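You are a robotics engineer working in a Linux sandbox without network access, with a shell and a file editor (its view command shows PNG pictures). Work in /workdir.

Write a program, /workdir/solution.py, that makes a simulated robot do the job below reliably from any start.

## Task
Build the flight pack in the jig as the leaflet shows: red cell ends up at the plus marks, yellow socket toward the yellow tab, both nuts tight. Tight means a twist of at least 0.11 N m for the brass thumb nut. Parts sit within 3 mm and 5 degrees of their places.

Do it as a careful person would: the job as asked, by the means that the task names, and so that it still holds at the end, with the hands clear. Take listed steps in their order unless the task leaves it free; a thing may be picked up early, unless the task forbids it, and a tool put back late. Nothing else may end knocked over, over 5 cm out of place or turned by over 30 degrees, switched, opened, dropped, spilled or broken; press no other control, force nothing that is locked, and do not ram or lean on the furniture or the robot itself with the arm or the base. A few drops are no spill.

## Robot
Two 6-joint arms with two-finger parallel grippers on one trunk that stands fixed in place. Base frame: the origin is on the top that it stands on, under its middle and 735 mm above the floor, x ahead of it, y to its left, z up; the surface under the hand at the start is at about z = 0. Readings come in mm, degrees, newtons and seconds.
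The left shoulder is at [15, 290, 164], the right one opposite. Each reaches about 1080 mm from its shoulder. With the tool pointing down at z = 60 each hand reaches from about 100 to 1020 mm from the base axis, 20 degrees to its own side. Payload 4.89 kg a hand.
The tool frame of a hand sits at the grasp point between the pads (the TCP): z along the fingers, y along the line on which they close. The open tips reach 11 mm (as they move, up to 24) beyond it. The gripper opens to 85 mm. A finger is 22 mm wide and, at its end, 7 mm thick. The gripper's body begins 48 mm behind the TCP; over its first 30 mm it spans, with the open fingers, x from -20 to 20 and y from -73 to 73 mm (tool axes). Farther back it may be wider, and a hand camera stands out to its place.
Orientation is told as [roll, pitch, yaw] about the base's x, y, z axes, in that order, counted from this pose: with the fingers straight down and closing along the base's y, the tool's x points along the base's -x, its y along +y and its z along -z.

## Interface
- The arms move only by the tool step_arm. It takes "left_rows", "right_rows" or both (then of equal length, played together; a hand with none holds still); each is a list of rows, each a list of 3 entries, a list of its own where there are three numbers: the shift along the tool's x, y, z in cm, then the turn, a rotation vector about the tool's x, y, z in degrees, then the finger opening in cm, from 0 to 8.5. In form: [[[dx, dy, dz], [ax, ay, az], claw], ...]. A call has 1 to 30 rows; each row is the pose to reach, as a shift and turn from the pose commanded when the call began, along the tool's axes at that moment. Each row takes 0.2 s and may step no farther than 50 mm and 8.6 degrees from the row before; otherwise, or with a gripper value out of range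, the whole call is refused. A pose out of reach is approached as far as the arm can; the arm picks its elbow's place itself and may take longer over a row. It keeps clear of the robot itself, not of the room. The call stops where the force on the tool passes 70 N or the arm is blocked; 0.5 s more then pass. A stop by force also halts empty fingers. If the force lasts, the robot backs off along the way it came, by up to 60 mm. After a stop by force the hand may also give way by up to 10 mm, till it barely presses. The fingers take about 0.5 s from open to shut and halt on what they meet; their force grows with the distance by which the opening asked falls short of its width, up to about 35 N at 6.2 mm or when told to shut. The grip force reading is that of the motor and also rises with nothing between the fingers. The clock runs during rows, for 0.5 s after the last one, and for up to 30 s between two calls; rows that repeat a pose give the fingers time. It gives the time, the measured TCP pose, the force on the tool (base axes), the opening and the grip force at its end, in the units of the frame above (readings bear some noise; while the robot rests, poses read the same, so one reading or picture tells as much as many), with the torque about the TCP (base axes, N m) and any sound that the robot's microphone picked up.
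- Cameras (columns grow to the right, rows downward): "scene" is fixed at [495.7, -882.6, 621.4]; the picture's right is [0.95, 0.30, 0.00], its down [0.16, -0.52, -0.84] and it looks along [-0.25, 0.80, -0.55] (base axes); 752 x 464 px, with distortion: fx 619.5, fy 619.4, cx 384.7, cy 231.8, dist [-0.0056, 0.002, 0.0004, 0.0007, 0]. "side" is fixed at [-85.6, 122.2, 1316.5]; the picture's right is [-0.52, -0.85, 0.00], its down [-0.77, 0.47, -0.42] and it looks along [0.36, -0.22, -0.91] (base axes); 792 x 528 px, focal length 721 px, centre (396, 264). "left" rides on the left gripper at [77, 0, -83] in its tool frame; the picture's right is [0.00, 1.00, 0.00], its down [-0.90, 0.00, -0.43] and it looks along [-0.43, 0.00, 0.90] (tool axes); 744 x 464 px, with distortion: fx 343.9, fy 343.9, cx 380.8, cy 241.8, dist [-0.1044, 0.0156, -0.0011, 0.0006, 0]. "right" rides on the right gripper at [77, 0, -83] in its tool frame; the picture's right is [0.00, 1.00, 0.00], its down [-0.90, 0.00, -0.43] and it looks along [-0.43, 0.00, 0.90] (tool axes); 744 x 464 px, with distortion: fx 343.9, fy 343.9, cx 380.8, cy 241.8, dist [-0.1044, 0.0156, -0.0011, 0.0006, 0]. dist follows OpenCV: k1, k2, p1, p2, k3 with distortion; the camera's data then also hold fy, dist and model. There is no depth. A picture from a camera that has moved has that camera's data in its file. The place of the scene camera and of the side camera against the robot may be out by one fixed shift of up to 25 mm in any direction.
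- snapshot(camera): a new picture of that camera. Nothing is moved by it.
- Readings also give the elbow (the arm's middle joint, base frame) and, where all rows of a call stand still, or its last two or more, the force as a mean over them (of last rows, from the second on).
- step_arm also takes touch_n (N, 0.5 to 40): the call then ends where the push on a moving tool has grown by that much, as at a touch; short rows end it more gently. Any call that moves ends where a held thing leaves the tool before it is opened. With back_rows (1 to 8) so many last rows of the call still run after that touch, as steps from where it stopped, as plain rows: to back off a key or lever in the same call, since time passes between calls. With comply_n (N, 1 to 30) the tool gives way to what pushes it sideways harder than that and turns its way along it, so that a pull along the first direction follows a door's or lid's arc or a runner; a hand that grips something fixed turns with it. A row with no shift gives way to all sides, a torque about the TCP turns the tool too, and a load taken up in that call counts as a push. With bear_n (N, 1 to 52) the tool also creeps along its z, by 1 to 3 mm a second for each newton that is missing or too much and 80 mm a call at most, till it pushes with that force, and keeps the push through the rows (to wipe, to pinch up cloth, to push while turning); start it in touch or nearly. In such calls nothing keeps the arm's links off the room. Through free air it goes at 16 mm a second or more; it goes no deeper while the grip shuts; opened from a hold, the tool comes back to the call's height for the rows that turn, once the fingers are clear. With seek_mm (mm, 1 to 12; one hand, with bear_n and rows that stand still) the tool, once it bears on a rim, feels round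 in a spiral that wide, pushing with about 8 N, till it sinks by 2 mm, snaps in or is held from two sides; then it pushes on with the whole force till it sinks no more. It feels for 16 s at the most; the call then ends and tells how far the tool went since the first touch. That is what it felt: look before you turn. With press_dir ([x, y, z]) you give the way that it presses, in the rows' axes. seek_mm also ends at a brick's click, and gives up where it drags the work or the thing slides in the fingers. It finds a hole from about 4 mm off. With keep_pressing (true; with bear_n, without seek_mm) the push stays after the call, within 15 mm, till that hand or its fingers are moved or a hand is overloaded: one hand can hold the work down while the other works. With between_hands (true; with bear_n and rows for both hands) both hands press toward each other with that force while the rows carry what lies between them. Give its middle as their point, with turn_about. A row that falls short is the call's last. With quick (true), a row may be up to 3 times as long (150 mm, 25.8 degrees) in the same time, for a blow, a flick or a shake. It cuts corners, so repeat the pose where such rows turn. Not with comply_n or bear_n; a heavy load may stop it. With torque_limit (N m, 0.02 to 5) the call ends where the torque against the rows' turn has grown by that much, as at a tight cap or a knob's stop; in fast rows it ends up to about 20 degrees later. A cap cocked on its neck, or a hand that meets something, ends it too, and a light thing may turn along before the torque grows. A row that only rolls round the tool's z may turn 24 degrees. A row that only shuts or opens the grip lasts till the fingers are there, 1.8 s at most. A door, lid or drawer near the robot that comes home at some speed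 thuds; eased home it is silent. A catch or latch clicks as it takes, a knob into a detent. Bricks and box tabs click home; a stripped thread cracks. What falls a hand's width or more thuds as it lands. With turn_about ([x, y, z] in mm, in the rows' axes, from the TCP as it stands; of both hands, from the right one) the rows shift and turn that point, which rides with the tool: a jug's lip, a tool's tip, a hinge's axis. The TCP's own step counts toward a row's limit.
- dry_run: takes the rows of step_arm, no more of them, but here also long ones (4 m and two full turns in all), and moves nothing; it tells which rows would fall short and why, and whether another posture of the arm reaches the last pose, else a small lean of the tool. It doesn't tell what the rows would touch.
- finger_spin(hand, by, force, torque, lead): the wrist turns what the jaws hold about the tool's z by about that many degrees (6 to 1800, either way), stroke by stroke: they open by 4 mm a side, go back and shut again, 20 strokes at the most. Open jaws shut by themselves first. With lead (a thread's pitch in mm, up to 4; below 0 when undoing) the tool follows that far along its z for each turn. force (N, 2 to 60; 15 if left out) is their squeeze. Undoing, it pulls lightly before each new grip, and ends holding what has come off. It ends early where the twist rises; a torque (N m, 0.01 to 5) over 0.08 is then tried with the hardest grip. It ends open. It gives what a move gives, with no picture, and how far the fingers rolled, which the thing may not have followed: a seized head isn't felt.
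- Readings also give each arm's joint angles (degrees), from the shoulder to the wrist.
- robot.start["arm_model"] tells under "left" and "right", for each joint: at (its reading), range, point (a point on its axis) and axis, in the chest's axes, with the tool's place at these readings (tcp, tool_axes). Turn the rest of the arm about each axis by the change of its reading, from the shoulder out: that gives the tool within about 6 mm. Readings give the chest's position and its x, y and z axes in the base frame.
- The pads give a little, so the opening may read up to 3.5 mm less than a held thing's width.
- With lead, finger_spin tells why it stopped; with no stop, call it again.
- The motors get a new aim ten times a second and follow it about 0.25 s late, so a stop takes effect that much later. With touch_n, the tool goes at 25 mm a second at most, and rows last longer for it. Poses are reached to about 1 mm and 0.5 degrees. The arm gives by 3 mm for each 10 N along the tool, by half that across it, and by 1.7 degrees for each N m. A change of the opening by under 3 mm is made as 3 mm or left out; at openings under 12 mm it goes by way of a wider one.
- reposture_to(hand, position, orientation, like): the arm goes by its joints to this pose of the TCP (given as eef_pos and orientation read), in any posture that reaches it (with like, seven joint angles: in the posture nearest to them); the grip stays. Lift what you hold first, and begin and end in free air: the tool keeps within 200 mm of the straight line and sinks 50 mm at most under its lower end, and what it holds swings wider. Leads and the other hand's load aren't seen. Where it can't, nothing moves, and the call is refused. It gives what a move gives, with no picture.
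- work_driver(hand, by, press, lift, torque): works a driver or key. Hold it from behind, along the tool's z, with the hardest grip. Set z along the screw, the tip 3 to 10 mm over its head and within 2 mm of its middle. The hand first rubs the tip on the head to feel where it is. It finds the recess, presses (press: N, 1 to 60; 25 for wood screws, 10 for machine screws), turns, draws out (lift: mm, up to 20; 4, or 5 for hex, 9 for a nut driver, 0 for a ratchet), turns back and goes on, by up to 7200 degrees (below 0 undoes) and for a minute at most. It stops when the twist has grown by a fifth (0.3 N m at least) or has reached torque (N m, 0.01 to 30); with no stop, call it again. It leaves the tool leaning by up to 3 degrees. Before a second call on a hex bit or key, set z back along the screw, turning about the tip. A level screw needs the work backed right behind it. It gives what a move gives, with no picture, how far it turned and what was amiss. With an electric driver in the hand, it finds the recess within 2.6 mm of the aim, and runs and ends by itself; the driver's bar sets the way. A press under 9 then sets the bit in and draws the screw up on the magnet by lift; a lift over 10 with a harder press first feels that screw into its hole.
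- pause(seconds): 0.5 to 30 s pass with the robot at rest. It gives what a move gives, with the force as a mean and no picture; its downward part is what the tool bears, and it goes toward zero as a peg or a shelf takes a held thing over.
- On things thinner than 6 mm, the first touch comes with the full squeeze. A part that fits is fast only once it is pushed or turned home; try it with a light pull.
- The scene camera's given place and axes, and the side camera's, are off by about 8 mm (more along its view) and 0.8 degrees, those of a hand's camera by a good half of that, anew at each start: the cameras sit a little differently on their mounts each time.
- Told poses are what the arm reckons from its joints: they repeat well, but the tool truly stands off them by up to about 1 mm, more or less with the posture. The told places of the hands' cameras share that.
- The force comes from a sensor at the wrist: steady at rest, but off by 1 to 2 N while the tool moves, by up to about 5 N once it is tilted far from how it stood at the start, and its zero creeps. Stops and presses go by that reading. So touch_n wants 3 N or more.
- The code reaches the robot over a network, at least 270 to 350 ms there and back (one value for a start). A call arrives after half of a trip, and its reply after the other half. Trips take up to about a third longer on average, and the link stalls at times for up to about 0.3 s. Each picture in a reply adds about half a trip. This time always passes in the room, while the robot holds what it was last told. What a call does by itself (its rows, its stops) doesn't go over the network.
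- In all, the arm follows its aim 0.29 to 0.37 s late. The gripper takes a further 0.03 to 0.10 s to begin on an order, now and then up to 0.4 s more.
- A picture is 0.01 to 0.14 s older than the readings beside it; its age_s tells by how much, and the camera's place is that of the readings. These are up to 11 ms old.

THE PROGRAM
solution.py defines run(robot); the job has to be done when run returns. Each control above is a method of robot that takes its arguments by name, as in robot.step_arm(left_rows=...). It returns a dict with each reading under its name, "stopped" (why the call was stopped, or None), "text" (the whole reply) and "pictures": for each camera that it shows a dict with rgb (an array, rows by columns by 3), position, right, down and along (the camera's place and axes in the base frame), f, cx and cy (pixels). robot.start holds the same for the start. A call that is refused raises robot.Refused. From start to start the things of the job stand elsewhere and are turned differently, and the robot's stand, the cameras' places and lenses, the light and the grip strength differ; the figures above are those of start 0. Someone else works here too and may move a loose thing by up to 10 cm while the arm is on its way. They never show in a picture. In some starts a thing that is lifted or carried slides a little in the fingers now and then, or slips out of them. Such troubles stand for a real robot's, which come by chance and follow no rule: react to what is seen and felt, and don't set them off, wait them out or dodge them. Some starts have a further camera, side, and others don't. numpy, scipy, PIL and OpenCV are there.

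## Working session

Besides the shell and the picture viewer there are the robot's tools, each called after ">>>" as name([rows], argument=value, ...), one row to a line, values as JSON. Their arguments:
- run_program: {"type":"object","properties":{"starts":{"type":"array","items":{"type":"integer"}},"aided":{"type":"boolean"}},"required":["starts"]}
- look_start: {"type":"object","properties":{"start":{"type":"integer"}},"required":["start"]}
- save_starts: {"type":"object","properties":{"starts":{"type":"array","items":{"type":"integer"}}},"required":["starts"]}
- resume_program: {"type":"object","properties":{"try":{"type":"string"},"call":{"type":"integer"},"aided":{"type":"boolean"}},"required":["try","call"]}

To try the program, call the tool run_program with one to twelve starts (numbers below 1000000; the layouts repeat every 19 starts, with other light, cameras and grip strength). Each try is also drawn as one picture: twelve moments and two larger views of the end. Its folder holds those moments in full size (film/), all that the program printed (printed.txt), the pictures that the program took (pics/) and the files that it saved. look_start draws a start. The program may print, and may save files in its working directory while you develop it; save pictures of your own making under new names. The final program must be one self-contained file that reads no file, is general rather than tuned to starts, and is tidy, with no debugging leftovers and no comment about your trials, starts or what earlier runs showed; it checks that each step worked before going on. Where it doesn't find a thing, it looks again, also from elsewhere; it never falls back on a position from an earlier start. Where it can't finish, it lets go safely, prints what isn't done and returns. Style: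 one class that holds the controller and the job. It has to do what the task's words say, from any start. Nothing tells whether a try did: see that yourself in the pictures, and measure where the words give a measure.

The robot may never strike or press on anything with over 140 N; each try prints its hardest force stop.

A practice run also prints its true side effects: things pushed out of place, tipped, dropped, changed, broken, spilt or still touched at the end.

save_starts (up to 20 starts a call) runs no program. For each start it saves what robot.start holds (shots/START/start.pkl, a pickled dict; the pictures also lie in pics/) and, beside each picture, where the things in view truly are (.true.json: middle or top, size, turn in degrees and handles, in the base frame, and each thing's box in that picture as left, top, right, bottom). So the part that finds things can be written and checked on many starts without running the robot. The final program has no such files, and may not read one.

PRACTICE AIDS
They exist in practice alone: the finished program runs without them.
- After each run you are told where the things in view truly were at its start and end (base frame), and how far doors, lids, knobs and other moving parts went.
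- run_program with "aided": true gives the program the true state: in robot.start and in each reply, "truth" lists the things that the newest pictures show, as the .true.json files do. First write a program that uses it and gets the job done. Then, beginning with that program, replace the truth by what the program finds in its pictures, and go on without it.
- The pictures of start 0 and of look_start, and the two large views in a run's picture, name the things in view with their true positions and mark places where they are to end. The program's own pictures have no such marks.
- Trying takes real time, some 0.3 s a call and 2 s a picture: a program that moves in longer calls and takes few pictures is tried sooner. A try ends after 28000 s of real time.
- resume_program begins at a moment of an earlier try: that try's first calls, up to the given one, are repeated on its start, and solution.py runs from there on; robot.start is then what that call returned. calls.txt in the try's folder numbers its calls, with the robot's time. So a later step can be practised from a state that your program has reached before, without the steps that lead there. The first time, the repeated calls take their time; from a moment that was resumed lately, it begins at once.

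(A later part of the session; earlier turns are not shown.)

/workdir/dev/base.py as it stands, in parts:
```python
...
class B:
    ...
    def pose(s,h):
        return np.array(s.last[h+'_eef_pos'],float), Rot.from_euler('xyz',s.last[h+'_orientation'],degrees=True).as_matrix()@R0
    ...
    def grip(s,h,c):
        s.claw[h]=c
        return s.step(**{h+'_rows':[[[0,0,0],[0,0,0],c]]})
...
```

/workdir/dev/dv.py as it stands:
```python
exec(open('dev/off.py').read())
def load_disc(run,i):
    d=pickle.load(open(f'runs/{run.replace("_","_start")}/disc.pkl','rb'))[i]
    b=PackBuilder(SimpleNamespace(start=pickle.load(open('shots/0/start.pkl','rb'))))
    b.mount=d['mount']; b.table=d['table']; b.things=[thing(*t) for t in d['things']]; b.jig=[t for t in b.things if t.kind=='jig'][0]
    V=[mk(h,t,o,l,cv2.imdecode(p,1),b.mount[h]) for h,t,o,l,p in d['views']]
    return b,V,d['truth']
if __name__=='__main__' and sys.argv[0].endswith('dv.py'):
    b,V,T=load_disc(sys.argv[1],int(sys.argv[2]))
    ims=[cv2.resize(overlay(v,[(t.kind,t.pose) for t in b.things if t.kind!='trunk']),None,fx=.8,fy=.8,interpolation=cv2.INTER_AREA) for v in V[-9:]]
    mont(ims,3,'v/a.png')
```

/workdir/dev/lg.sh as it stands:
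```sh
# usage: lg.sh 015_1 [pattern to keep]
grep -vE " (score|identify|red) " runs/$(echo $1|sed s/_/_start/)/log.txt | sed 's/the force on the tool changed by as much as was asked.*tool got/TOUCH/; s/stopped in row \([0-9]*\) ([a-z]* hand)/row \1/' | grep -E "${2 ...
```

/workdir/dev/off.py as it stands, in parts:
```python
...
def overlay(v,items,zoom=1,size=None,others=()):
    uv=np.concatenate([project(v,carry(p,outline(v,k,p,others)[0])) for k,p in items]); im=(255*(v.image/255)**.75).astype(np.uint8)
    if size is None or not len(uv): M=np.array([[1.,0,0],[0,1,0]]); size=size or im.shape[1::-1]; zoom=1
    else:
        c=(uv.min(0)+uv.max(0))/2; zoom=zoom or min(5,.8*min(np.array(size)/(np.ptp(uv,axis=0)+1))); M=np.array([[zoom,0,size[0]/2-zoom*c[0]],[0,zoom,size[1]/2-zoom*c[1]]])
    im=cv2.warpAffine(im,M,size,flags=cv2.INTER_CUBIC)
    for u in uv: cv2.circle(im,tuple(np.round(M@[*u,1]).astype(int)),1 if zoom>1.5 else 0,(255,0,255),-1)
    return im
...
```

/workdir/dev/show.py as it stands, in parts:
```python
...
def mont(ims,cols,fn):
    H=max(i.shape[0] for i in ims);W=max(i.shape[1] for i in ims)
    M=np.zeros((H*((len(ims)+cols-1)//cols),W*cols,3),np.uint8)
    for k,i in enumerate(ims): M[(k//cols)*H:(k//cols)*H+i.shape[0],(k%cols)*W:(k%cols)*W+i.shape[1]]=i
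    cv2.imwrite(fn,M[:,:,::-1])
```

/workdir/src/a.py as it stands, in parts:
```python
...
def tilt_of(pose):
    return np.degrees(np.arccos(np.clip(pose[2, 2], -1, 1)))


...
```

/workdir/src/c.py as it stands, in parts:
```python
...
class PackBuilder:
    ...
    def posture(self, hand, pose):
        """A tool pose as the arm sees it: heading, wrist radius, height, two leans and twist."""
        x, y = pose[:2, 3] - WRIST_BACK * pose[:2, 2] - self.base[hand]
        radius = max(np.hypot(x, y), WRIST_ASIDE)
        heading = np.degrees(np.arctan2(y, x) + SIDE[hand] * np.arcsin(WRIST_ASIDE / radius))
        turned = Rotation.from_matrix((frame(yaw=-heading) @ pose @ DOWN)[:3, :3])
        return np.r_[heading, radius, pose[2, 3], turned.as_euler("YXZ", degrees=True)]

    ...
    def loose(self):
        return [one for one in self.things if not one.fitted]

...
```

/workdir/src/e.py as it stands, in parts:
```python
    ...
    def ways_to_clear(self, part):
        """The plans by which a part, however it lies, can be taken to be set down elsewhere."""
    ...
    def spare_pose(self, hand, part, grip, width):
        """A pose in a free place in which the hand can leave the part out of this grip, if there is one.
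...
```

>>> run_program(starts=[0,2,3,4], aided=true)

```text
start 0: the program ran to its end; ended at 2101 s after 1080 calls; force stops 1, the hardest at 70 N; side effects: none; picture: runs/024_start0/film.png
truly, at the start (base frame, mm): black cell carrier middle [288.0, -265.0, 49.0], turned 127.0 degrees; green contact board middle [149.0, -167.0, 8.0], turned 29.0 degrees; orange pack cover middle [431.0, -348.0, 38.0], turned -137.0 degrees; green lithium cell middle [151.0, 109.0, 35.0], turned 49.0 degrees; green lithium cell middle [290.0, 135.0, 40.0], turned -40.0 degrees; green lithium cell middle [344.0, 160.0, 40.0], turned 89.0 degrees; green lithium cell middle [290.0, 83.0, 40.0], turned 60.0 degrees; green lithium cell middle [419.0, 198.0, 35.0], turned -68.0 degrees; green lithium cell middle [350.0, 83.0, 40.0], turned 160.0 degrees; brass thumb nut middle [91.0, -58.0, 9.0], turned -19.0 degrees; brass thumb nut middle [204.0, -83.0, 9.0], turned 125.0 degrees; leaflet middle [623.0, -3.0, 133.0], turned -82.0 degrees; blue cell stand middle [320.0, 135.0, 12.0], turned -90.0 degrees
truly, at the end (base frame, mm): 
While fitting the carrier: the carrier has slipped out of the fingers.
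While fitting the carrier: something is in the way to the red-down cell.
While fitting the carrier: something is in the way to the red-down cell.
While fitting the carrier: the red-down cell has slipped out of the fingers.
While fitting the carrier: no hand has room to take the carrier to its seat.
While fitting the carrier: no hand has room to take the carrier to its seat.
While fitting the carrier: no hand has room to take the carrier to its seat.
Stopped because the carrier could not be fitted. Not fitted: carrier, red-up cell, red-up cell, red-up cell, red-down cell, red-down cell, red-down cell, board, cover, nut, nut.

start 2: the program ran to its end; ended at 3719 s after 1555 calls; force stops 0; side effects: none; picture: runs/024_start2/film.png
truly, at the start (base frame, mm): black cell carrier middle [253.0, -118.0, 49.0], turned 7.0 degrees; green contact board middle [227.0, -223.0, 8.0], turned 70.0 degrees; orange pack cover middle [548.0, -292.0, 38.0], turned 173.0 degrees; green lithium cell middle [221.0, 408.0, 35.0], turned 132.0 degrees; green lithium cell middle [217.0, 292.0, 40.0], turned -50.0 degrees; green lithium cell middle [276.0, 281.0, 40.0], turned 0.0 degrees; green lithium cell middle [207.0, 241.0, 40.0], turned 50.0 degrees; green lithium cell middle [473.0, 413.0, 35.0], turned -58.0 degrees; green lithium cell middle [267.0, 230.0, 40.0], turned 150.0 degrees; brass thumb nut middle [276.0, 36.0, 9.0], turned 171.0 degrees; brass thumb nut middle [320.0, -49.0, 9.0], turned 70.0 degrees; leaflet middle [609.0, 157.0, 133.0], turned -87.0 degrees
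truly, at the end (base frame, mm): black cell carrier middle [380.0, 44.0, 61.0], turned -90.0 degrees; green contact board middle [381.0, 50.0, 95.0], turned -90.0 degrees; orange pack cover middle [381.0, 50.0, 61.0], turned -90.0 degrees; green lithium cell middle [368.0, 27.0, 52.0], turned -53.0 degrees; green lithium cell middle [391.0, 27.0, 52.0], turned -109.0 degrees; green lithium cell middle [392.0, 50.0, 52.0], turned -40.0 degrees; green lithium cell middle [368.0, 50.0, 52.0], turned -39.0 degrees; green lithium cell middle [369.0, 73.0, 52.0], turned -151.0 degrees; green lithium cell middle [392.0, 73.0, 52.0], turned 128.0 degrees; brass thumb nut middle [380.0, 93.0, 108.0], turned 128.0 degrees; brass thumb nut middle [380.0, -120.0, 8.0], turned 170.0 degrees
While fitting the carrier: the carrier has slipped out of the fingers.
While fitting the red-up cell: the red-up cell has slipped out of the fingers.
While fitting the red-down cell: the red-down cell has slipped out of the fingers.
While fitting the red-down cell: the red-down cell has slipped out of the fingers.
While fitting the red-down cell: the red-down cell has slipped out of the fingers.
While fitting the board: the board has slipped out of the fingers.
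While fitting the cover: the cover has slipped out of the fingers.
While fitting the nut: the nut has slipped out of the fingers.
While fitting the nut: the nut has slipped out of the fingers.
While fitting the nut: the nut has slipped out of the fingers.
While fitting the nut: no hand has room to take the nut to its seat.
While fitting the nut: the nut is not where it was seen.
While fitting the nut: no hand has room to take the nut to its seat.
While fitting the nut: no hand has room to take the nut to its seat.
While fitting the nut: the nut is not where it was seen.
Stopped because the nut could not be fitted. Not fitted: nut.

start 3: the program ran to its end; ended at 3531 s after 1442 calls; force stops 0; side effects: flight carrier was dropped, not set down; flight cover was dropped, not set down; flight cell4 was dropped, not set down; picture: runs/024_start3/film.png
truly, at the start (base frame, mm): black cell carrier middle [227.0, -222.0, 49.0], turned -61.0 degrees; green contact board middle [426.0, -455.0, 8.0], turned -142.0 degrees; orange pack cover middle [358.0, -276.0, 38.0], turned 22.0 degrees; green lithium cell middle [174.0, 155.0, 35.0], turned 172.0 degrees; green lithium cell middle [304.0, 101.0, 40.0], turned -62.0 degrees; green lithium cell middle [360.0, 79.0, 40.0], turned -12.0 degrees; green lithium cell middle [285.0, 53.0, 40.0], turned 38.0 degrees; green lithium cell middle [544.0, 119.0, 35.0], turned 135.0 degrees; green lithium cell middle [340.0, 31.0, 40.0], turned 138.0 degrees; brass thumb nut middle [214.0, -25.0, 9.0], turned 3.0 degrees; brass thumb nut middle [164.0, 15.0, 9.0], turned -101.0 degrees; leaflet middle [628.0, -153.0, 133.0], turned -92.0 degrees; blue cell stand middle [332.0, 90.0, 12.0], turned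 -112.0 degrees
truly, at the end (base frame, mm): black cell carrier middle [330.0, -105.0, 61.0], turned -91.0 degrees; green contact board middle [330.0, -100.0, 95.0], turned -90.0 degrees; orange pack cover middle [330.0, -100.0, 61.0], turned -90.0 degrees; green lithium cell middle [341.0, -100.0, 52.0], turned 171.0 degrees; green lithium cell middle [342.0, -77.0, 52.0], turned -78.0 degrees; green lithium cell middle [318.0, -77.0, 52.0], turned -54.0 degrees; green lithium cell middle [319.0, -100.0, 52.0], turned 56.0 degrees; green lithium cell middle [318.0, -123.0, 52.0], turned 39.0 degrees; green lithium cell middle [342.0, -123.0, 52.0], turned 131.0 degrees; brass thumb nut middle [330.0, -57.0, 108.0], turned 145.0 degrees; brass thumb nut middle [330.0, -143.0, 108.0], turned -168.0 degrees
While fitting the carrier: the carrier has slipped out of the fingers.
While fitting the red-up cell: the red-up cell has slipped out of the fingers.
While fitting the red-up cell: the red-up cell has slipped out of the fingers.
While fitting the red-down cell: the red-down cell has slipped out of the fingers.
While fitting the board: the board has slipped out of the fingers.
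While fitting the board: no hand has room to take the board to its seat.
While fitting the board: the nut has slipped out of the fingers.
While fitting the board: no hand has room to take the board to its seat.
While fitting the board: the board is not where it was seen.
While fitting the cover: the cover has slipped out of the fingers.
While fitting the cover: the cover has slipped out of the fingers.
While fitting the nut: the nut has slipped out of the fingers.
While fitting the nut: the nut has slipped out of the fingers.
The pack is built and both nuts are tight.

start 4: the program ran to its end; ended at 1627 s after 562 calls; force stops 0; side effects: none; picture: runs/024_start4/film.png
truly, at the start (base frame, mm): black cell carrier middle [108.0, -136.0, 49.0], turned -88.0 degrees; green contact board middle [292.0, -225.0, 8.0], turned 132.0 degrees; orange pack cover middle [469.0, -186.0, 38.0], turned 135.0 degrees; green lithium cell middle [426.0, 334.0, 35.0], turned 106.0 degrees; green lithium cell middle [270.0, 183.0, 40.0], turned -25.0 degrees; green lithium cell middle [524.0, 139.0, 35.0], turned -49.0 degrees; green lithium cell middle [284.0, 133.0, 40.0], turned 75.0 degrees; green lithium cell middle [403.0, 239.0, 35.0], turned -155.0 degrees; green lithium cell middle [342.0, 148.0, 40.0], turned 175.0 degrees; brass thumb nut middle [215.0, 38.0, 9.0], turned 98.0 degrees; brass thumb nut middle [247.0, -107.0, 9.0], turned -56.0 degrees; leaflet middle [675.0, -12.0, 133.0], turned -88.0 degrees; blue cell stand middle [299.0, 191.0, 12.0], turned -75.0 degrees
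truly, at the end (base frame, mm): black cell carrier middle [380.0, -56.0, 61.0], turned -91.0 degrees; green contact board middle [380.0, -50.0, 95.0], turned -90.0 degrees; orange pack cover middle [380.0, -50.0, 61.0], turned -91.0 degrees; green lithium cell middle [392.0, -50.0, 52.0], turned 60.0 degrees; green lithium cell middle [392.0, -74.0, 52.0], turned -137.0 degrees; green lithium cell middle [368.0, -74.0, 52.0], turned -131.0 degrees; green lithium cell middle [392.0, -27.0, 52.0], turned 63.0 degrees; green lithium cell middle [368.0, -27.0, 52.0], turned 130.0 degrees; green lithium cell middle [369.0, -51.0, 52.0], turned 145.0 degrees; brass thumb nut middle [380.0, -94.0, 108.0], turned 53.0 degrees; brass thumb nut middle [380.0, -7.0, 108.0], turned -89.0 degrees
While fitting the carrier: the carrier has slipped out of the fingers.
While fitting the red-down cell: the red-down cell has slipped out of the fingers.
While fitting the board: the board has slipped out of the fingers.
While fitting the cover: the cover has slipped out of the fingers.
While fitting the nut: the nut has slipped out of the fingers.
The pack is built and both nuts are tight.
```

```bash
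cd /workdir && sh dev/lg.sh 024_3 "plan|aside|MISHAP|DROP|discovered|check|==" 190
```

```text
52 98s discovered 0 carrier(224,-217,-61) cover(358,-275,22) board(425,-454,-143) plus(544,119,-112) plus(174,154,-88) plus(360,79,166) minus(305,101,-65) minus(341,31,-175) minus(285,53,0) 
52 98s == carrier
55 135s plan carrier right [ 223.96 -217.43    0.  ] tilt 0 lean 0 at [ 0.   0.  34.3] open 65.0 cost 21.57 1
65 158s DROP carrier [ 283.4 -162.5  161.2]
66 160s MISHAP RuntimeError: the carrier has slipped out of the fingers ['persist', 'assemble', 'insert', 'insert', 'travel', 'glide', 'play', 'play']
102 230s discovered 1 carrier(170,-241,-73,z29,tilt100) cover(358,-275,22) board(425,-454,-142) plus(544,119,-110) plus(360,78,157) minus(305,101,-36) plus(174,154,26) minus(341,30,170) minu
135 264s plan cover right [ 358.07 -275.39   -0.  ] tilt 0 lean 0 at [-32.   0.  65.] open 71.0 cost 8.33 1
144 292s aside [ 420.03 -279.93    0.  ] 0.0 tool tilt 0.14
183 313s plan nut right [214.55 -25.85   0.  ] tilt 0 lean 0 at [ 0.    0.   29.01] open 33.0 cost 9.33 1
192 347s aside [199.97 -59.98   0.  ] 0.0 tool tilt 0.28
207 368s plan carrier left [ 170.4  -241.29   28.99] tilt 5 lean 105 at [-43.6  15.3  47.9] open 21.0 cost 163.64 7
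217 394s aside [398.7  296.87  28.99] 100.0 tool tilt 4.8
259 485s discovered 2 carrier(399,298,0,z29,tilt100) cover(419,-280,0) board(425,-455,-143) plus(360,78,54) plus(544,119,-109) minus(285,53,-4) plus(174,154,-59) minus(304,101,-23) minus(340
262 520s plan carrier left [399.13 297.88  28.99] tilt 40 lean 60 at [-43.6   13.72  59.92] open 21.0 cost 98.11 1
271 541s aside [399.01 280.85   0.  ] 0.0 tool tilt 60.2
310 618s discovered 3 carrier(399,281,-41) cover(419,-280,0) board(425,-454,-142) plus(360,78,26) plus(544,119,-179) minus(285,53,8) minus(304,101,-20) plus(174,154,-119) minus(340,30,153) n
313 653s plan carrier left [399.04 280.97   0.  ] tilt 0 lean 0 at [ 0.   0.  34.3] open 65.0 cost 23.03 1
333 696s check carrier #21 0.73 [-0.25 -0.11  0.23  0.06  0.17  0.06]
333 696s == plus
335 696s plan plus left [174.3  154.19   0.  ] tilt 0 lean 0 at [ 0.   0.  79.9] open 37.0 cost 18.94 1
356 740s check plus #29 0.93 [-0.3  -0.4  -0.54  0.06  0.02  0.01]
356 740s == plus
358 740s plan plus left [359.94  78.17   5.  ] tilt 0 lean 0 at [ 0.   0.  79.9] open 37.0 cost 30.74 1
378 779s check plus #37 0.79 [-0.61 -0.31  0.57  0.03 -0.18 -0.  ]
378 779s == plus
381 788s plan plus right [544.13 119.49   0.  ] tilt 0 lean 0 at [ 0.   0.  79.9] open 37.0 cost 27.11 1
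392 813s DROP plus [419.  -32.6 206.2]
393 814s MISHAP RuntimeError: the red-up cell has slipped out of the fingers ['persist', 'assemble', 'insert', 'insert', 'travel', 'glide', 'play', 'play']
421 865s discovered 4 cover(419,-280,0) board(425,-454,-142) minus(341,30,-137) minus(285,53,-38) minus(305,101,-22) minus(520,56,-142,z11,tilt90) nut(201,-60,-66) nut(165,15,-75)
423 865s plan plus right [465.3   12.88  10.71] tilt 0 lean 90 at [-15.9   0.   14. ] open 37.0 cost 161.12 1
432 913s aside [432.32  -3.27  10.71] 90.0 tool tilt 0.22
433 915s MISHAP RuntimeError: the red-up cell has slipped out of the fingers ['persist', 'assemble', 'fetch', 'clear', 'set_aside', 'travel', 'rise', 'shift', 'glide', 'play', 'play']
468 982s discovered 5 cover(419,-280,1) board(425,-454,-143) minus(285,53,19) minus(304,101,4) minus(341,30,87) minus(509,33,-156,z11,tilt90) nut(200,-60,-6) nut(164,15,-84)
470 982s plan plus right [445.31   4.99  10.71] tilt 0 lean 90 at [-15.9   0.   14. ] open 37.0 cost 161.05 1
479 1029s aside [432.32 -23.27  10.71] 90.0 tool tilt 0.14
488 1056s plan plus left [432.32 -23.27  10.71] tilt 30 lean 60 at [-18.1    0.    24.45] open 37.0 cost 98.57 1
498 1080s aside [459.93  59.94   0.  ] 0.0 tool tilt 60.0
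508 1112s plan plus right [459.93  59.94   0.  ] tilt 0 lean 0 at [ 0.   0.  79.9] open 37.0 cost 26.1 1
528 1152s check plus #57 0.81 [-0.05  0.2   0.92 -0.01 -0.04  0.01]
528 1152s == minus
531 1166s plan minus left [304.47 101.09   4.  ] tilt 0 lean 0 at [ 0.   0.  83.9] open 37.0 cost 27.64 1
551 1202s check minus #65 0.85 [-0.38 -0.11 -0.    0.   -0.09  0.  ]
551 1202s == minus
554 1215s plan minus right [284.93  53.01   4.  ] tilt 12 lean 12 at [-3.22 -1.86 85.66] open 37.0 cost 27.01 1
566 1243s DROP minus [ 318.  -103.3  150.8]
567 1245s MISHAP RuntimeError: the red-down cell has slipped out of the fingers ['persist', 'assemble', 'insert', 'insert', 'feel', 'play', 'play']
603 1313s discovered 6 cover(419,-280,0) board(425,-454,-142) minus(340,30,151) nut(201,-60,-9) nut(165,15,8)
621 1379s discovered 7 cover(419,-280,0) board(425,-454,-142) minus(340,30,161) nut(201,-60,-10) nut(165,15,-1)
639 1444s discovered 8 cover(419,-280,0) board(425,-454,-142) minus(340,30,155) nut(201,-60,7) nut(165,15,5)
641 1444s plan minus right [318.85 -99.6   28.  ] tilt 12 lean 12 at [ 3.22 -1.86 85.66] open 37.0 cost 30.05 1
643 1479s check minus #70 0.68 [-0.42 -0.12  0.52  0.13  0.06  0.  ]
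646 1482s check minus #71 0.86 [-1.53 -1.54  5.06  0.48 -0.32  0.  ]
652 1494s check minus #72 0.65 [-0.33 -0.29  0.15  0.23 -0.01 -0.01]
652 1494s == minus
654 1494s plan minus right [340.41  30.24   4.  ] tilt 0 lean 0 at [ 0.   0.  83.9] open 37.0 cost 27.5 1
675 1532s check minus #80 0.73 [-0.17 -0.07 -0.34 -0.04 -0.07 -0.01]
675 1532s == board
677 1532s plan board right [ 425.19 -453.76   -0.  ] tilt 0 lean 0 at [14.    0.   29.08] open 29.4 cost 20.6 1
689 1560s DROP board [ 330.1 -116.9  151.1]
690 1562s MISHAP RuntimeError: the board has slipped out of the fingers ['persist', 'assemble', 'insert', 'insert', 'feel', 'play', 'play']
726 1631s discovered 9 cover(419,-280,0) board(329,-100,-90,z90,tilt179) nut(201,-60,-28) nut(165,15,-49)
728 1631s plan nut right [200.84 -59.74  -0.  ] tilt 0 lean 0 at [ 0.    0.   29.01] open 33.0 cost 9.07 1
737 1680s aside [199.96 -60.01   0.  ] 0.0 tool tilt 0.32
745 1696s plan nut right [199.96 -60.01   0.  ] tilt 0 lean 0 at [ 0.    0.   29.01] open 33.0 cost 8.87 1
754 1718s aside [199.96 -60.01   0.  ] 0.0 tool tilt 0.22
762 1733s plan nut right [199.96 -60.01   0.  ] tilt 0 lean 0 at [ 0.    0.   29.01] open 33.0 cost 8.87 1
771 1754s aside [199.96 -60.01   0.  ] 0.0 tool tilt 0.22
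779 1770s plan nut right [199.96 -60.01   0.  ] tilt 0 lean 0 at [ 0.    0.   29.01] open 33.0 cost 8.87 1
788 1791s aside [199.96 -60.01   0.  ] 0.0 tool tilt 0.22
796 1806s plan nut right [199.96 -60.01   0.  ] tilt 0 lean 0 at [ 0.    0.   29.01] open 33.0 cost 8.87 1
805 1828s aside [199.96 -60.01   0.  ] 0.0 tool tilt 0.22
813 1844s plan nut right [199.96 -60.01   0.  ] tilt 0 lean 0 at [ 0.    0.   29.01] open 33.0 cost 8.87 1
822 1865s aside [199.96 -60.01   0.  ] 0.0 tool tilt 0.32
828 1881s MISHAP RuntimeError: no hand has room to take the board to its seat ['persist', 'assemble', 'fetch']
863 1948s discovered 10 cover(419,-280,0) board(330,-100,90,z89,tilt178) nut(200,-60,23) nut(165,15,-34)
865 1948s plan nut right [200.41 -59.91   0.  ] tilt 0 lean 0 at [ 0.    0.   29.01] open 33.0 cost 8.92 1
874 1996s aside [199.99 -60.04   0.  ] 0.0 tool tilt 0.2
882 2012s plan nut right [199.99 -60.04   0.  ] tilt 0 lean 0 at [ 0.    0.   29.01] open 33.0 cost 8.87 1
891 2034s aside [199.99 -60.04   0.  ] 0.0 tool tilt 0.2
899 2050s plan nut right [199.99 -60.04   0.  ] tilt 0 lean 0 at [ 0.    0.   29.01] open 33.0 cost 8.87 1
908 2072s aside [199.99 -60.04   0.  ] 0.0 tool tilt 0.1
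916 2088s plan nut right [199.99 -60.04   0.  ] tilt 0 lean 0 at [ 0.    0.   29.01] open 33.0 cost 8.87 1
925 2109s aside [199.99 -60.04   0.  ] 0.0 tool tilt 0.1
926 2112s MISHAP RuntimeError: the nut has slipped out of the fingers ['persist', 'assemble', 'fetch', 'clear', 'set_aside', 'travel', 'rise', 'shift', 'glide', 'play', 'play']
961 2179s discovered 11 cover(419,-280,0) board(329,-100,90,z90,tilt177) nut(197,-80,-121,z8,tilt90) nut(165,15,-41)
976 2215s plan nut right [197.09 -80.13   8.38] tilt 0 lean 90 at [-21.01   0.    13.  ] open 33.0 cost 168.74 13
985 2238s aside [207.   -85.84   8.38] 90.0 tool tilt 0.14
1000 2268s plan nut left [207.   -85.84   8.38] tilt 30 lean 60 at [-18.2    0.    23.51] open 33.0 cost 115.74 1
1016 2292s aside [200.03  99.98   0.  ] 0.0 tool tilt 60.1
1025 2321s plan cover right [ 418.96 -279.92   -0.  ] tilt 0 lean 0 at [-32.   0.  65.] open 71.0 cost 8.59 1
1034 2338s aside [ 420.03 -279.93    0.  ] 0.0 tool tilt 0.32
1042 2353s plan cover right [ 420.03 -279.93    0.  ] tilt 0 lean 0 at [-32.   0.  65.] open 71.0 cost 8.6 1
1051 2368s aside [ 420.03 -279.93    0.  ] 0.0 tool tilt 0.2
1059 2383s plan cover right [ 420.03 -279.93    0.  ] tilt 0 lean 0 at [-32.   0.  65.] open 71.0 cost 8.6 1
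1068 2398s aside [ 420.03 -279.93    0.  ] 0.0 tool tilt 0.22
1076 2413s plan cover right [ 420.03 -279.93    0.  ] tilt 0 lean 0 at [-32.   0.  65.] open 71.0 cost 8.6 1
1085 2429s aside [ 420.03 -279.93    0.  ] 0.0 tool tilt 0.45
1091 2444s MISHAP RuntimeError: no hand has room to take the board to its seat ['persist', 'assemble', 'fetch']
1126 2510s discovered 12 cover(420,-280,-0) board(329,-128,90,z87) nut(201,99,-11) nut(165,15,-30)
1128 2510s plan board right [ 329.01 -127.56   87.33] tilt 2 lean 0 at [14.    0.   32.08] open 29.4 cost 21.54 1
1137 2555s aside [478.87 239.39   0.  ] 0.0 tool tilt 0.13
1147 2583s plan board left [478.87 239.39   0.  ] tilt 0 lean 0 at [14.    0.   29.08] open 29.4 cost 22.9 1
1151 2596s MISHAP RuntimeError: the board is not where it was seen ['persist', 'assemble', 'fetch', 'pick', 'sight']
1185 2658s discovered 13 cover(420,-280,-0) board(496,254,-140) nut(200,99,-51) nut(165,14,33)
1187 2658s plan board right [496.02 253.85   0.  ] tilt 0 lean 0 at [14.    0.   29.08] open 29.4 cost 23.98 1
1207 2719s check board #145 0.73 [-0.07 -0.42 -0.06  0.06  0.01 -0.1 ]
1207 2719s == cover
1209 2719s plan cover right [ 419.73 -279.68    0.  ] tilt 0 lean 0 at [ 0.  0. 65.] open 71.0 cost 20.13 1
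1218 2738s MISHAP RuntimeError: the cover has slipped out of the fingers ['persist', 'assemble', 'insert', 'insert', 'travel', 'rise', 'shift', 'glide', 'play', 'play']
1253 2802s discovered 14 cover(419,-286,4) nut(201,99,39) nut(164,15,35)
1255 2802s plan cover right [ 419.   -285.68   -0.  ] tilt 0 lean 0 at [ 0.  0. 65.] open 71.0 cost 20.12 1
1267 2857s DROP cover [330.2 -99.5 185.1]
1268 2859s MISHAP RuntimeError: the cover has slipped out of the fingers ['persist', 'assemble', 'insert', 'insert', 'feel', 'play', 'play']
1287 2895s discovered 15 cover(328,-101,-90,z22) nut(201,99,22) nut(164,15,-43)
1289 2895s plan cover right [330.14 -99.58  23.  ] tilt 0 lean 0 at [ 0.  0. 65.] open 71.0 cost 20.31 1
1291 2931s check cover #153 0.89 [ 0.23  0.16 -0.43  0.35  0.05  0.17]
1294 2935s check cover #154 0.9 [ 0.04 -0.05 -1.11  0.21  0.02  0.11]
1294 2935s == nut
1297 2942s plan nut left [200.66  99.1    0.  ] tilt 0 lean 0 at [ 0.    0.   33.51] open 33.0 cost 19.13 1
1309 2969s DROP nut [329.8 -57.2 153.9]
1310 2970s MISHAP RuntimeError: the nut has slipped out of the fingers ['persist', 'assemble', 'insert', 'insert', 'feel', 'play', 'play']
1343 3027s discovered 16 nut(165,15,-37) nut(330,-57,-58,z104)
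1345 3027s plan nut right [330.19 -55.98 102.5 ] tilt 0 lean 0 at [ 0.    0.   33.51] open 33.0 cost 19.31 1
1347 3061s check nut #159 0.85 [ 0.84 -0.23  2.15  0.07  0.16  0.01]
1361 3232s check nut #160 0.72 [ 0.65 -0.38  0.04  0.05  0.06  0.  ]
1361 3232s == nut
1363 3232s plan nut right [164.87  15.22   0.  ] tilt 0 lean 0 at [ 0.    0.   33.51] open 33.0 cost 18.52 1
1372 3252s DROP nut [164.3  14.9 159.4]
1373 3254s MISHAP RuntimeError: the nut has slipped out of the fingers ['persist', 'assemble', 'insert', 'insert', 'travel', 'rise', 'shift', 'glide', 'play', 'play']
1408 3321s discovered 17 nut(164,15,-7)
1410 3321s plan nut right [164.3  14.9   0. ] tilt 0 lean 0 at [ 0.    0.   33.51] open 33.0 cost 18.52 1
1440 3525s check nut #171 0.86 [-0.07  0.44  0.3  -0.1   0.03 -0.  ]
```

```bash
cd /workdir && sh dev/lg.sh 024_0 "plan|aside|MISHAP|DROP|discovered|check|==|reply" 230 | head -50
```

```text
52 105s discovered 0 carrier(292,-270,127) cover(431,-347,-137) board(149,-168,29) plus(345,160,-149) plus(419,199,-156) minus(350,84,124) plus(151,110,14) minus(291,136,13) minus(291,83,38) nut(205,-83,-5) nut(92,-59,-145)
52 105s == carrier
55 142s plan carrier right [ 292.08 -269.81    0.  ] tilt 0 lean 0 at [ 0.   0.  34.3] open 65.0 cost 21.1 1
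67 178s DROP carrier [330.2 -99.4  92.8]
68 180s MISHAP RuntimeError: the carrier has slipped out of the fingers ['persist', 'assemble', 'insert', 'insert', 'feel', 'play', 'play']
71 188s reply right heard: thud [ 353.  -114.2  224.7] 85.2
104 252s discovered 1 carrier(329,35,95,z54,tilt93) cover(431,-347,-137) board(149,-167,29) plus(151,109,31) plus(345,160,-150) plus(419,199,169) minus(291,136,-6) minus(291,84,-107) minus(350,83,-158) nut(205,-83,-78) nut(92,-59,
123 287s plan minus left [350.4   83.42   3.65] tilt 45 lean 45 at [ -0.   -14.78  70.78] open 37.0 cost 108.29 1
126 319s reply left row 15: TOUCH [344.9  96.  122.8] 36.9
126 319s MISHAP RuntimeError: something is in the way to the red-down cell ['persist', 'assemble', 'fetch', 'clear', 'pick']
159 380s discovered 2 carrier(329,35,90,z55,tilt93) cover(431,-347,-137) board(149,-167,29) plus(344,160,-140) plus(419,199,-154) minus(290,83,5) plus(152,109,-83) minus(290,135,20) minus(350,85,-91) nut(92,-58,19) nut(205,-82,28)
178 414s plan minus left [349.94  85.16   4.88] tilt 30 lean 30 at [-5.22  9.05 46.1 ] open 29.0 cost 67.91 1
181 447s reply left row 15: TOUCH [359.6  89.1 122.8] 29.1
181 447s MISHAP RuntimeError: something is in the way to the red-down cell ['persist', 'assemble', 'fetch', 'clear', 'pick']
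215 513s discovered 3 cover(431,-347,-137) board(149,-167,29) plus(345,160,-148) plus(419,199,-150) plus(151,109,-76) minus(290,83,-6) minus(290,135,57) minus(350,83,-145) nut(205,-82,68) nut(92,-58,34)
233 578s discovered 4 carrier(329,35,90,z55,tilt93) cover(431,-347,-137) board(149,-168,29) plus(345,160,-151) plus(151,109,-78) plus(419,199,-157) minus(290,135,36) minus(290,83,-3) minus(350,83,173) nut(205,-83,-17) nut(92,-58,-
253 617s plan minus left [290.24  83.23   4.  ] tilt 15 lean 15 at [-3.56  2.06 71.36] open 37.0 cost 21.04 1
262 665s aside [200.19  40.03  -1.  ] 0.0 tool tilt 15.1
265 678s reply left row 29: TOUCH [198.1  43.1  70.5] 21.2
287 689s plan minus left [290.35 135.38   4.  ] tilt 0 lean 0 at [ 0.   0.  57.9] open 37.0 cost 8.78 1
296 744s aside [200.13 180.15  -1.  ] 0.0 tool tilt 0.22
297 747s reply left row 5: the held thing left the tool; the commanded pose is now the measured one [290.4 134.6 160.1] 0.0
297 747s MISHAP RuntimeError: the red-down cell has slipped out of the fingers ['persist', 'assemble', 'fetch', 'clear', 'set_aside', 'travel', 'rise', 'shift', 'glide', 'play', 'play']
330 809s discovered 5 carrier(329,34,94,z55,tilt93) cover(431,-347,-138) board(149,-167,29) plus(345,160,177) plus(151,109,-92) plus(419,199,-158) minus(199,42,41) minus(290,135,6) minus(355,83,179,tilt4) nut(205,-82,27) nut(92,-5
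351 844s plan minus left [354.78  83.05   5.22] tilt 27 lean 30 at [-11.22  -6.48  36.43] open 37.0 cost 69.59 1
358 886s reply left stops so far: 1, the hardest at 70 N | row 1: the force on the tool passed its limit at 70 N (the readings are from after the stop); the commanded pose is now the measured one [364.4  89.6  45.7] 21.2
359 888s reply left stops so far: 1, the hardest at 70 N [364.1  89.6  58.3] 21.2
360 888s aside [440.    79.81  -1.  ] 0.0 tool tilt 29.92
361 891s reply left stops so far: 1, the hardest at 70 N [364.4  89.7 181.6] 21.2
362 894s reply left stops so far: 1, the hardest at 70 N [440.1  92.3 180.5] 21.2
363 901s reply left stops so far: 1, the hardest at 70 N | row 29: TOUCH [440.6  91.7  39.2] 21.2
364 902s reply left stops so far: 1, the hardest at 70 N [440.4  92.6  39.4] 21.2
365 904s reply left stops so far: 1, the hardest at 70 N [440.4  92.6  39.4] 30.8
366 907s reply left stops so far: 1, the hardest at 70 N [440.2  92.7 162.3] 30.8
369 913s reply left stops so far: 1, the hardest at 70 N [358.8 393.3 620.4] 30.8
389 913s plan minus left [289.94 134.62   4.  ] tilt 0 lean 0 at [ 0.   0.  57.9] open 37.0 cost 8.77 1
390 942s reply left stops so far: 1, the hardest at 70 N [289.8 134.2 159.2] 36.9
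392 948s reply left stops so far: 1, the hardest at 70 N [293.1 134.3  92. ] 36.9
394 952s reply left stops so far: 1, the hardest at 70 N [293.1 134.2  61.9] 36.9
396 954s reply left stops so far: 1, the hardest at 70 N [293.1 134.2  62.1] 20.8
397 956s reply left stops so far: 1, the hardest at 70 N [292.8 134.4  74. ] 20.8
398 956s aside [200.17 180.09  -1.  ] 0.0 tool tilt 0.3
399 959s reply left stops so far: 1, the hardest at 70 N [292.9 133.8 193.4] 20.8
400 961s reply left stops so far: 1, the hardest at 70 N [200.1 179.8 193.2] 20.8
401 968s reply left stops so far: 1, the hardest at 70 N | row 29: TOUCH [200.7 179.8  59.3] 20.8
402 969s reply left stops so far: 1, the hardest at 70 N [200.7 179.8  59.3] 20.8
403 971s reply left stops so far: 1, the hardest at 70 N [200.7 179.8  59.2] 30.8
404 973s reply left stops so far: 1, the hardest at 70 N [200.6 179.9 159.7] 30.8
407 979s reply left stops so far: 1, the hardest at 70 N [358.  394.3 619.4] 30.8
427 979s plan plus left [344.51 159.83   5.  ] tilt 0 lean 0 at [ 0.   0.  57.9] open 37.0 cost 9.69 1
```

```bash
cd /workdir && sh dev/lg.sh 024_2 "plan|aside|MISHAP|DROP|discovered|sight" 150 | awk '/DROP nut/{f=1} f' | grep -v "sight.* 0\.[6-9]" | sed "s/\['persist.*//" | head -70;  sh dev/lg.sh 024_4 "DROP" 100
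```

```text
681 1644s DROP nut [274.1  36.1 160.1]
682 1646s MISHAP RuntimeError: the nut has slipped out of the fingers 
715 1706s discovered 8 nut(276,35,160) nut(319,-50,130)
718 1729s plan nut left [275.53  35.12   0.  ] tilt 0 lean 0 at [ 0.    0.   33.51] open 33.0 cost 19.15 1
750 1942s plan nut right [318.69 -49.72   0.  ] tilt 0 lean 0 at [ 0.    0.   33.51] open 33.0 cost 19.96 1
760 1967s DROP nut [370.2  -3.1 159.2]
761 1968s MISHAP RuntimeError: the nut has slipped out of the fingers 
796 2038s discovered 9 nut(330,-39,-38,z12)
798 2038s plan nut right [330.06 -38.78  12.06] tilt 0 lean 0 at [ 0.    0.   29.01] open 33.0 cost 11.34 1
807 2086s aside [ 279.96 -100.      0.  ] 0.0 tool tilt 0.1
815 2103s plan nut right [ 279.96 -100.      0.  ] tilt 0 lean 0 at [ 0.    0.   33.51] open 33.0 cost 19.4 1
824 2122s MISHAP RuntimeError: the nut has slipped out of the fingers 
859 2190s discovered 10 nut(260,-82,174,z8,tilt90)
862 2190s plan nut right [260.13 -82.48   8.38] tilt 30 lean 60 at [-22.53   0.    26.01] open 33.0 cost 104.84 1
872 2220s aside [260.03 -79.98   0.  ] 0.0 tool tilt 60.1
880 2240s plan nut right [260.03 -79.98   0.  ] tilt 0 lean 0 at [ 0.    0.   33.51] open 33.0 cost 19.37 1
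896 2271s aside [ 380.   -120.04   18.  ] 180.0 tool tilt 0.21
904 2288s plan nut right [ 380.   -120.04   18.  ] tilt 45 lean 135 at [ -9.2  -15.93 -13.39] open 33.0 cost 247.1 1
913 2312s aside [ 378.45 -128.99    8.38] 90.0 tool tilt 45.2
922 2336s plan nut right [ 378.45 -128.99    8.38] tilt 0 lean 90 at [-10.49 -18.17   9.  ] open 34.0 cost 169.99 1
931 2359s aside [ 381.61 -128.98    8.38] 90.0 tool tilt 0.2
939 2376s plan nut right [ 381.61 -128.98    8.38] tilt 0 lean 90 at [-10.49 -18.17   9.  ] open 34.0 cost 169.66 1
948 2395s aside [ 381.61 -128.98    8.38] 90.0 tool tilt 0.14
956 2411s plan nut right [ 381.61 -128.98    8.38] tilt 0 lean 90 at [-10.49 -18.17   9.  ] open 34.0 cost 169.66 1
962 2426s sight nut #153 0.41 [ 1.07  0.57  0.    0.    0.   -0.06]
965 2430s aside [ 401.61 -128.98    8.38] 90.0 tool tilt 0.14
973 2446s plan nut right [ 401.61 -128.98    8.38] tilt 0 lean 90 at [-10.49 -18.17   9.  ] open 34.0 cost 169.79 1
975 2450s sight nut #154 0.52 [ 1.2   0.54  0.    0.    0.   -0.9 ]
979 2461s sight nut #156 0.52 [-0.67  0.09 -0.    0.    0.   -0.02]
982 2465s aside [ 401.61 -128.98    8.38] 90.0 tool tilt 0.1
990 2481s plan nut right [ 401.61 -128.98    8.38] tilt 0 lean 90 at [-10.49 -18.17   9.  ] open 34.0 cost 169.79 1
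992 2485s sight nut #157 0.52 [ 1.03 -0.28  0.    0.    0.   -0.9 ]
994 2492s sight nut #158 0.52 [-0.65  0.3  -0.   -0.   -0.    0.07]
996 2496s sight nut #159 0.48 [-0.49 -0.17 -0.   -0.   -0.    0.09]
999 2500s aside [ 401.61 -128.98    8.38] 90.0 tool tilt 0.1
1005 2516s MISHAP RuntimeError: no hand has room to take the nut to its seat 
1040 2584s discovered 11 nut(394,-130,100,z8,tilt90)
1042 2584s plan nut right [ 394.32 -130.07    8.38] tilt 0 lean 90 at [-20.99   0.     9.  ] open 34.0 cost 169.73 1
1051 2611s aside [ 401.61 -148.98    8.38] 90.0 tool tilt 0.1
1059 2627s plan nut right [ 401.61 -148.98    8.38] tilt 0 lean 90 at [-20.99   0.     9.  ] open 34.0 cost 169.62 1
1061 2632s sight nut #163 0.58 [ 8.84  1.55  0.    0.    0.   -1.23]
1063 2639s sight nut #164 0.57 [-0.18 -0.12  0.    0.    0.    0.01]
1065 2643s sight nut #165 0.5 [-0.95 -0.03 -0.   -0.   -0.    0.06]
1068 2646s aside [ 401.61 -148.98    8.38] 90.0 tool tilt 0.2
1076 2663s plan nut right [ 401.61 -148.98    8.38] tilt 0 lean 90 at [-20.99   0.     9.  ] open 34.0 cost 169.62 1
1078 2667s sight nut #166 0.52 [ 1.6   0.01  0.    0.    0.   -0.92]
1082 2678s sight nut #168 0.43 [-0.7  -0.05 -0.   -0.    0.    0.03]
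1085 2681s aside [ 401.61 -148.98    8.38] 90.0 tool tilt 0.2
1093 2698s plan nut right [ 401.61 -148.98    8.38] tilt 0 lean 90 at [-20.99   0.     9.  ] open 34.0 cost 169.62 1
1099 2712s sight nut #171 0.44 [-1.14 -0.01 -0.    0.    0.   -0.02]
1102 2716s aside [ 401.61 -148.98    8.38] 90.0 tool tilt 0.14
1110 2733s plan nut right [ 401.61 -148.98    8.38] tilt 0 lean 90 at [-20.99   0.     9.  ] open 34.0 cost 169.62 1
1114 2744s sight nut #173 0.56 [-0.9   0.09 -0.   -0.    0.    0.05]
1116 2748s sight nut #174 0.46 [-0.59 -0.28 -0.   -0.   -0.    0.04]
1119 2752s aside [ 401.61 -148.98    8.38] 90.0 tool tilt 0.1
1127 2768s plan nut right [ 401.61 -148.98    8.38] tilt 0 lean 90 at [-20.99   0.     9.  ] open 34.0 cost 169.62 1
1129 2773s sight nut #175 0.54 [ 1.78 -0.16  0.    0.    0.   -0.88]
1133 2783s sight nut #177 0.39 [-0.61 -0.29 -0.    0.    0.    0.  ]
1133 2783s MISHAP RuntimeError: the nut is not where it was seen 
1168 2854s discovered 12 nut(392,-133,-80,z8,tilt90)
1170 2854s plan nut right [ 391.72 -132.85    8.38] tilt 45 lean 45 at [-18.39   0.    27.39] open 33.0 cost 100.56 1
1179 2885s aside [ 400.03 -140.03    0.  ] 0.0 tool tilt 45.1
1188 2909s plan nut right [ 400.03 -140.03    0.  ] tilt 0 lean 0 at [ 0.    0.   33.51] open 33.0 cost 19.87 1
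1204 2940s aside [ 379.97 -120.02   18.  ] 180.0 tool tilt 0.34
1212 2957s plan nut right [ 379.97 -120.02   18.  ] tilt 45 lean 135 at [-18.39   0.   -13.39] open 33.0 cost 247.1 1
1221 2982s aside [ 378.45 -128.99    8.38] 90.0 tool tilt 45.2
1230 3006s plan nut right [ 378.45 -128.99    8.38] tilt 0 lean 90 at [-20.99   0.     9.  ] open 34.0 cost 169.99 1
1239 3029s aside [ 381.61 -128.98    8.38] 90.0 tool tilt 0.1
1247 3046s plan nut right [ 381.61 -128.98    8.38] tilt 0 lean 90 at [-20.99   0.     9.  ] open 34.0 cost 169.66 1
1256 3064s aside [ 381.61 -128.98    8.38] 90.0 tool tilt 0.1
67 170s DROP carrier [380.9 -49.3 128.8]
190 451s DROP minus [391.3 -26.3 208.6]
335 791s DROP board [ 346.  -138.   155.5]
405 959s DROP cover [381.1 -51.  191.5]
462 1130s DROP nut [314.2 -55.6 159.6]
```

```bash
cd /workdir && python3 dev/dv.py 024_0 1 && python3 - <<'E'
exec(open('dev/dv.py').read())
b,V,T=load_disc('024_0',1)
print([{k:v for k,v in x.items() if k!='box'} for x in T[0] if 'carrier' in x['name']], b.jig.pose[:3,3])
ims=[overlay(v,[(t.kind,t.pose) for t in b.things if t.kind in('carrier',)],0,(500,420)) for v in V[:6]]
mont(ims,3,'v/a.png')
E
```

```text
[{'name': 'black cell carrier', 'centre': [329.0, 83.0, 59.0], 'size': [121.0, 55.0, 98.0], 'yaw': 90.0, 'tilt': 93, 'foot_top_z': [-4.0, 121.0]}] [330.16 -99.73   0.  ]
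```

View /workdir/v/a.png

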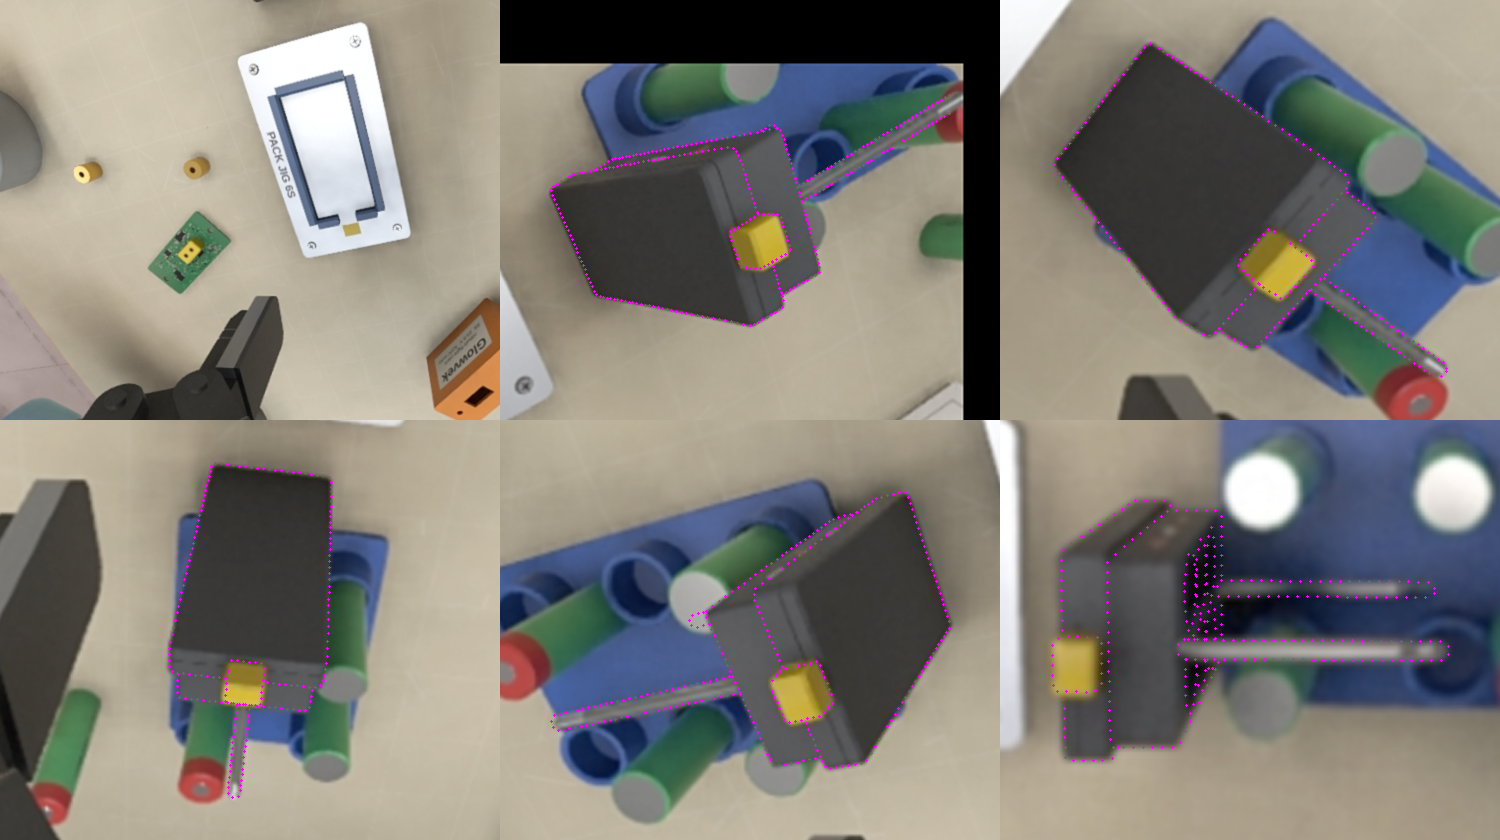

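```bash
cd /workdir && sed -n 104,124p runs/024_start0/calls.txt | cut -c1-150; cat > dev/t9.py <<'E'
exec(open('dev/dv.py').read())
r,i,k=sys.argv[1].split(':'); b,V,T=load_disc(r,int(i)); part=[t for t in b.loose() if t.kind==k][0]
b.in_reach=lambda *a: True
t=time.time(); P=sorted(b.ways_to_clear(part),key=lambda p:p.cost); print(len(P),time.time()-t)
for p in P[:8]:
    pose=b.spare_pose(p.hand,part,p.grip,p.width)
    print(p.hand,round(p.cost),p.grip[:3,3],'lean',round(180-tilt_of(p.grip)),b.posture(p.hand,part.pose@p.grip),None if pose is None else (pose[:3,3],round(tilt_of(pose)),b.posture(p.hand,pose@p.grip)),round(time.time()-t))
E
python3 dev/t9.py 024_0:1:carrier
```

```text
104 252.7 s snapshot
105 286.7 s step_arm
106 287.1 s dry_run
107 287.5 s dry_run
108 287.9 s dry_run
109 288.3 s dry_run
110 288.6 s dry_run
111 289.0 s dry_run
112 289.4 s dry_run
113 289.7 s dry_run
114 290.1 s dry_run
115 290.5 s dry_run
116 290.9 s dry_run
117 291.3 s dry_run
118 291.6 s dry_run
119 292.1 s dry_run
120 292.5 s dry_run
121 292.8 s dry_run
122 309.2 s dry_run
123 309.8 s dry_run
124 314.8 s step_arm
20 0.6968941688537598
left 92 [50.59  0.   33.59] lean 45 [ -8.88 318.45 103.13  -9.69 -46.95 -77.17] None 1
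left 92 [50.59  0.   33.59] lean 45 [ -8.88 318.45 103.13  -9.69 -46.95 102.83] None 1
right 96 [50.59  0.   33.59] lean 45 [ 57.98 721.46 103.13  42.96 -23.13  22.56] None 1
left 97 [50.59  0.   33.59] lean 45 [ -8.88 318.45 103.13  -9.69 -46.95 -77.17] None 1
left 97 [50.59  0.   33.59] lean 45 [ -8.88 318.45 103.13  -9.69 -46.95 102.83] None 1
right 98 [50.59  0.   33.59] lean 45 [  57.98  721.46  103.13   42.96  -23.13 -157.44] None 1
right 101 [50.59  0.   33.59] lean 45 [ 57.98 721.46 103.13  42.96 -23.13  22.56] None 1
left 102 [54.12  0.   37.12] lean 45 [ -8.16 316.48 106.49  -8.92 -47.06 -78.21] None 1
```

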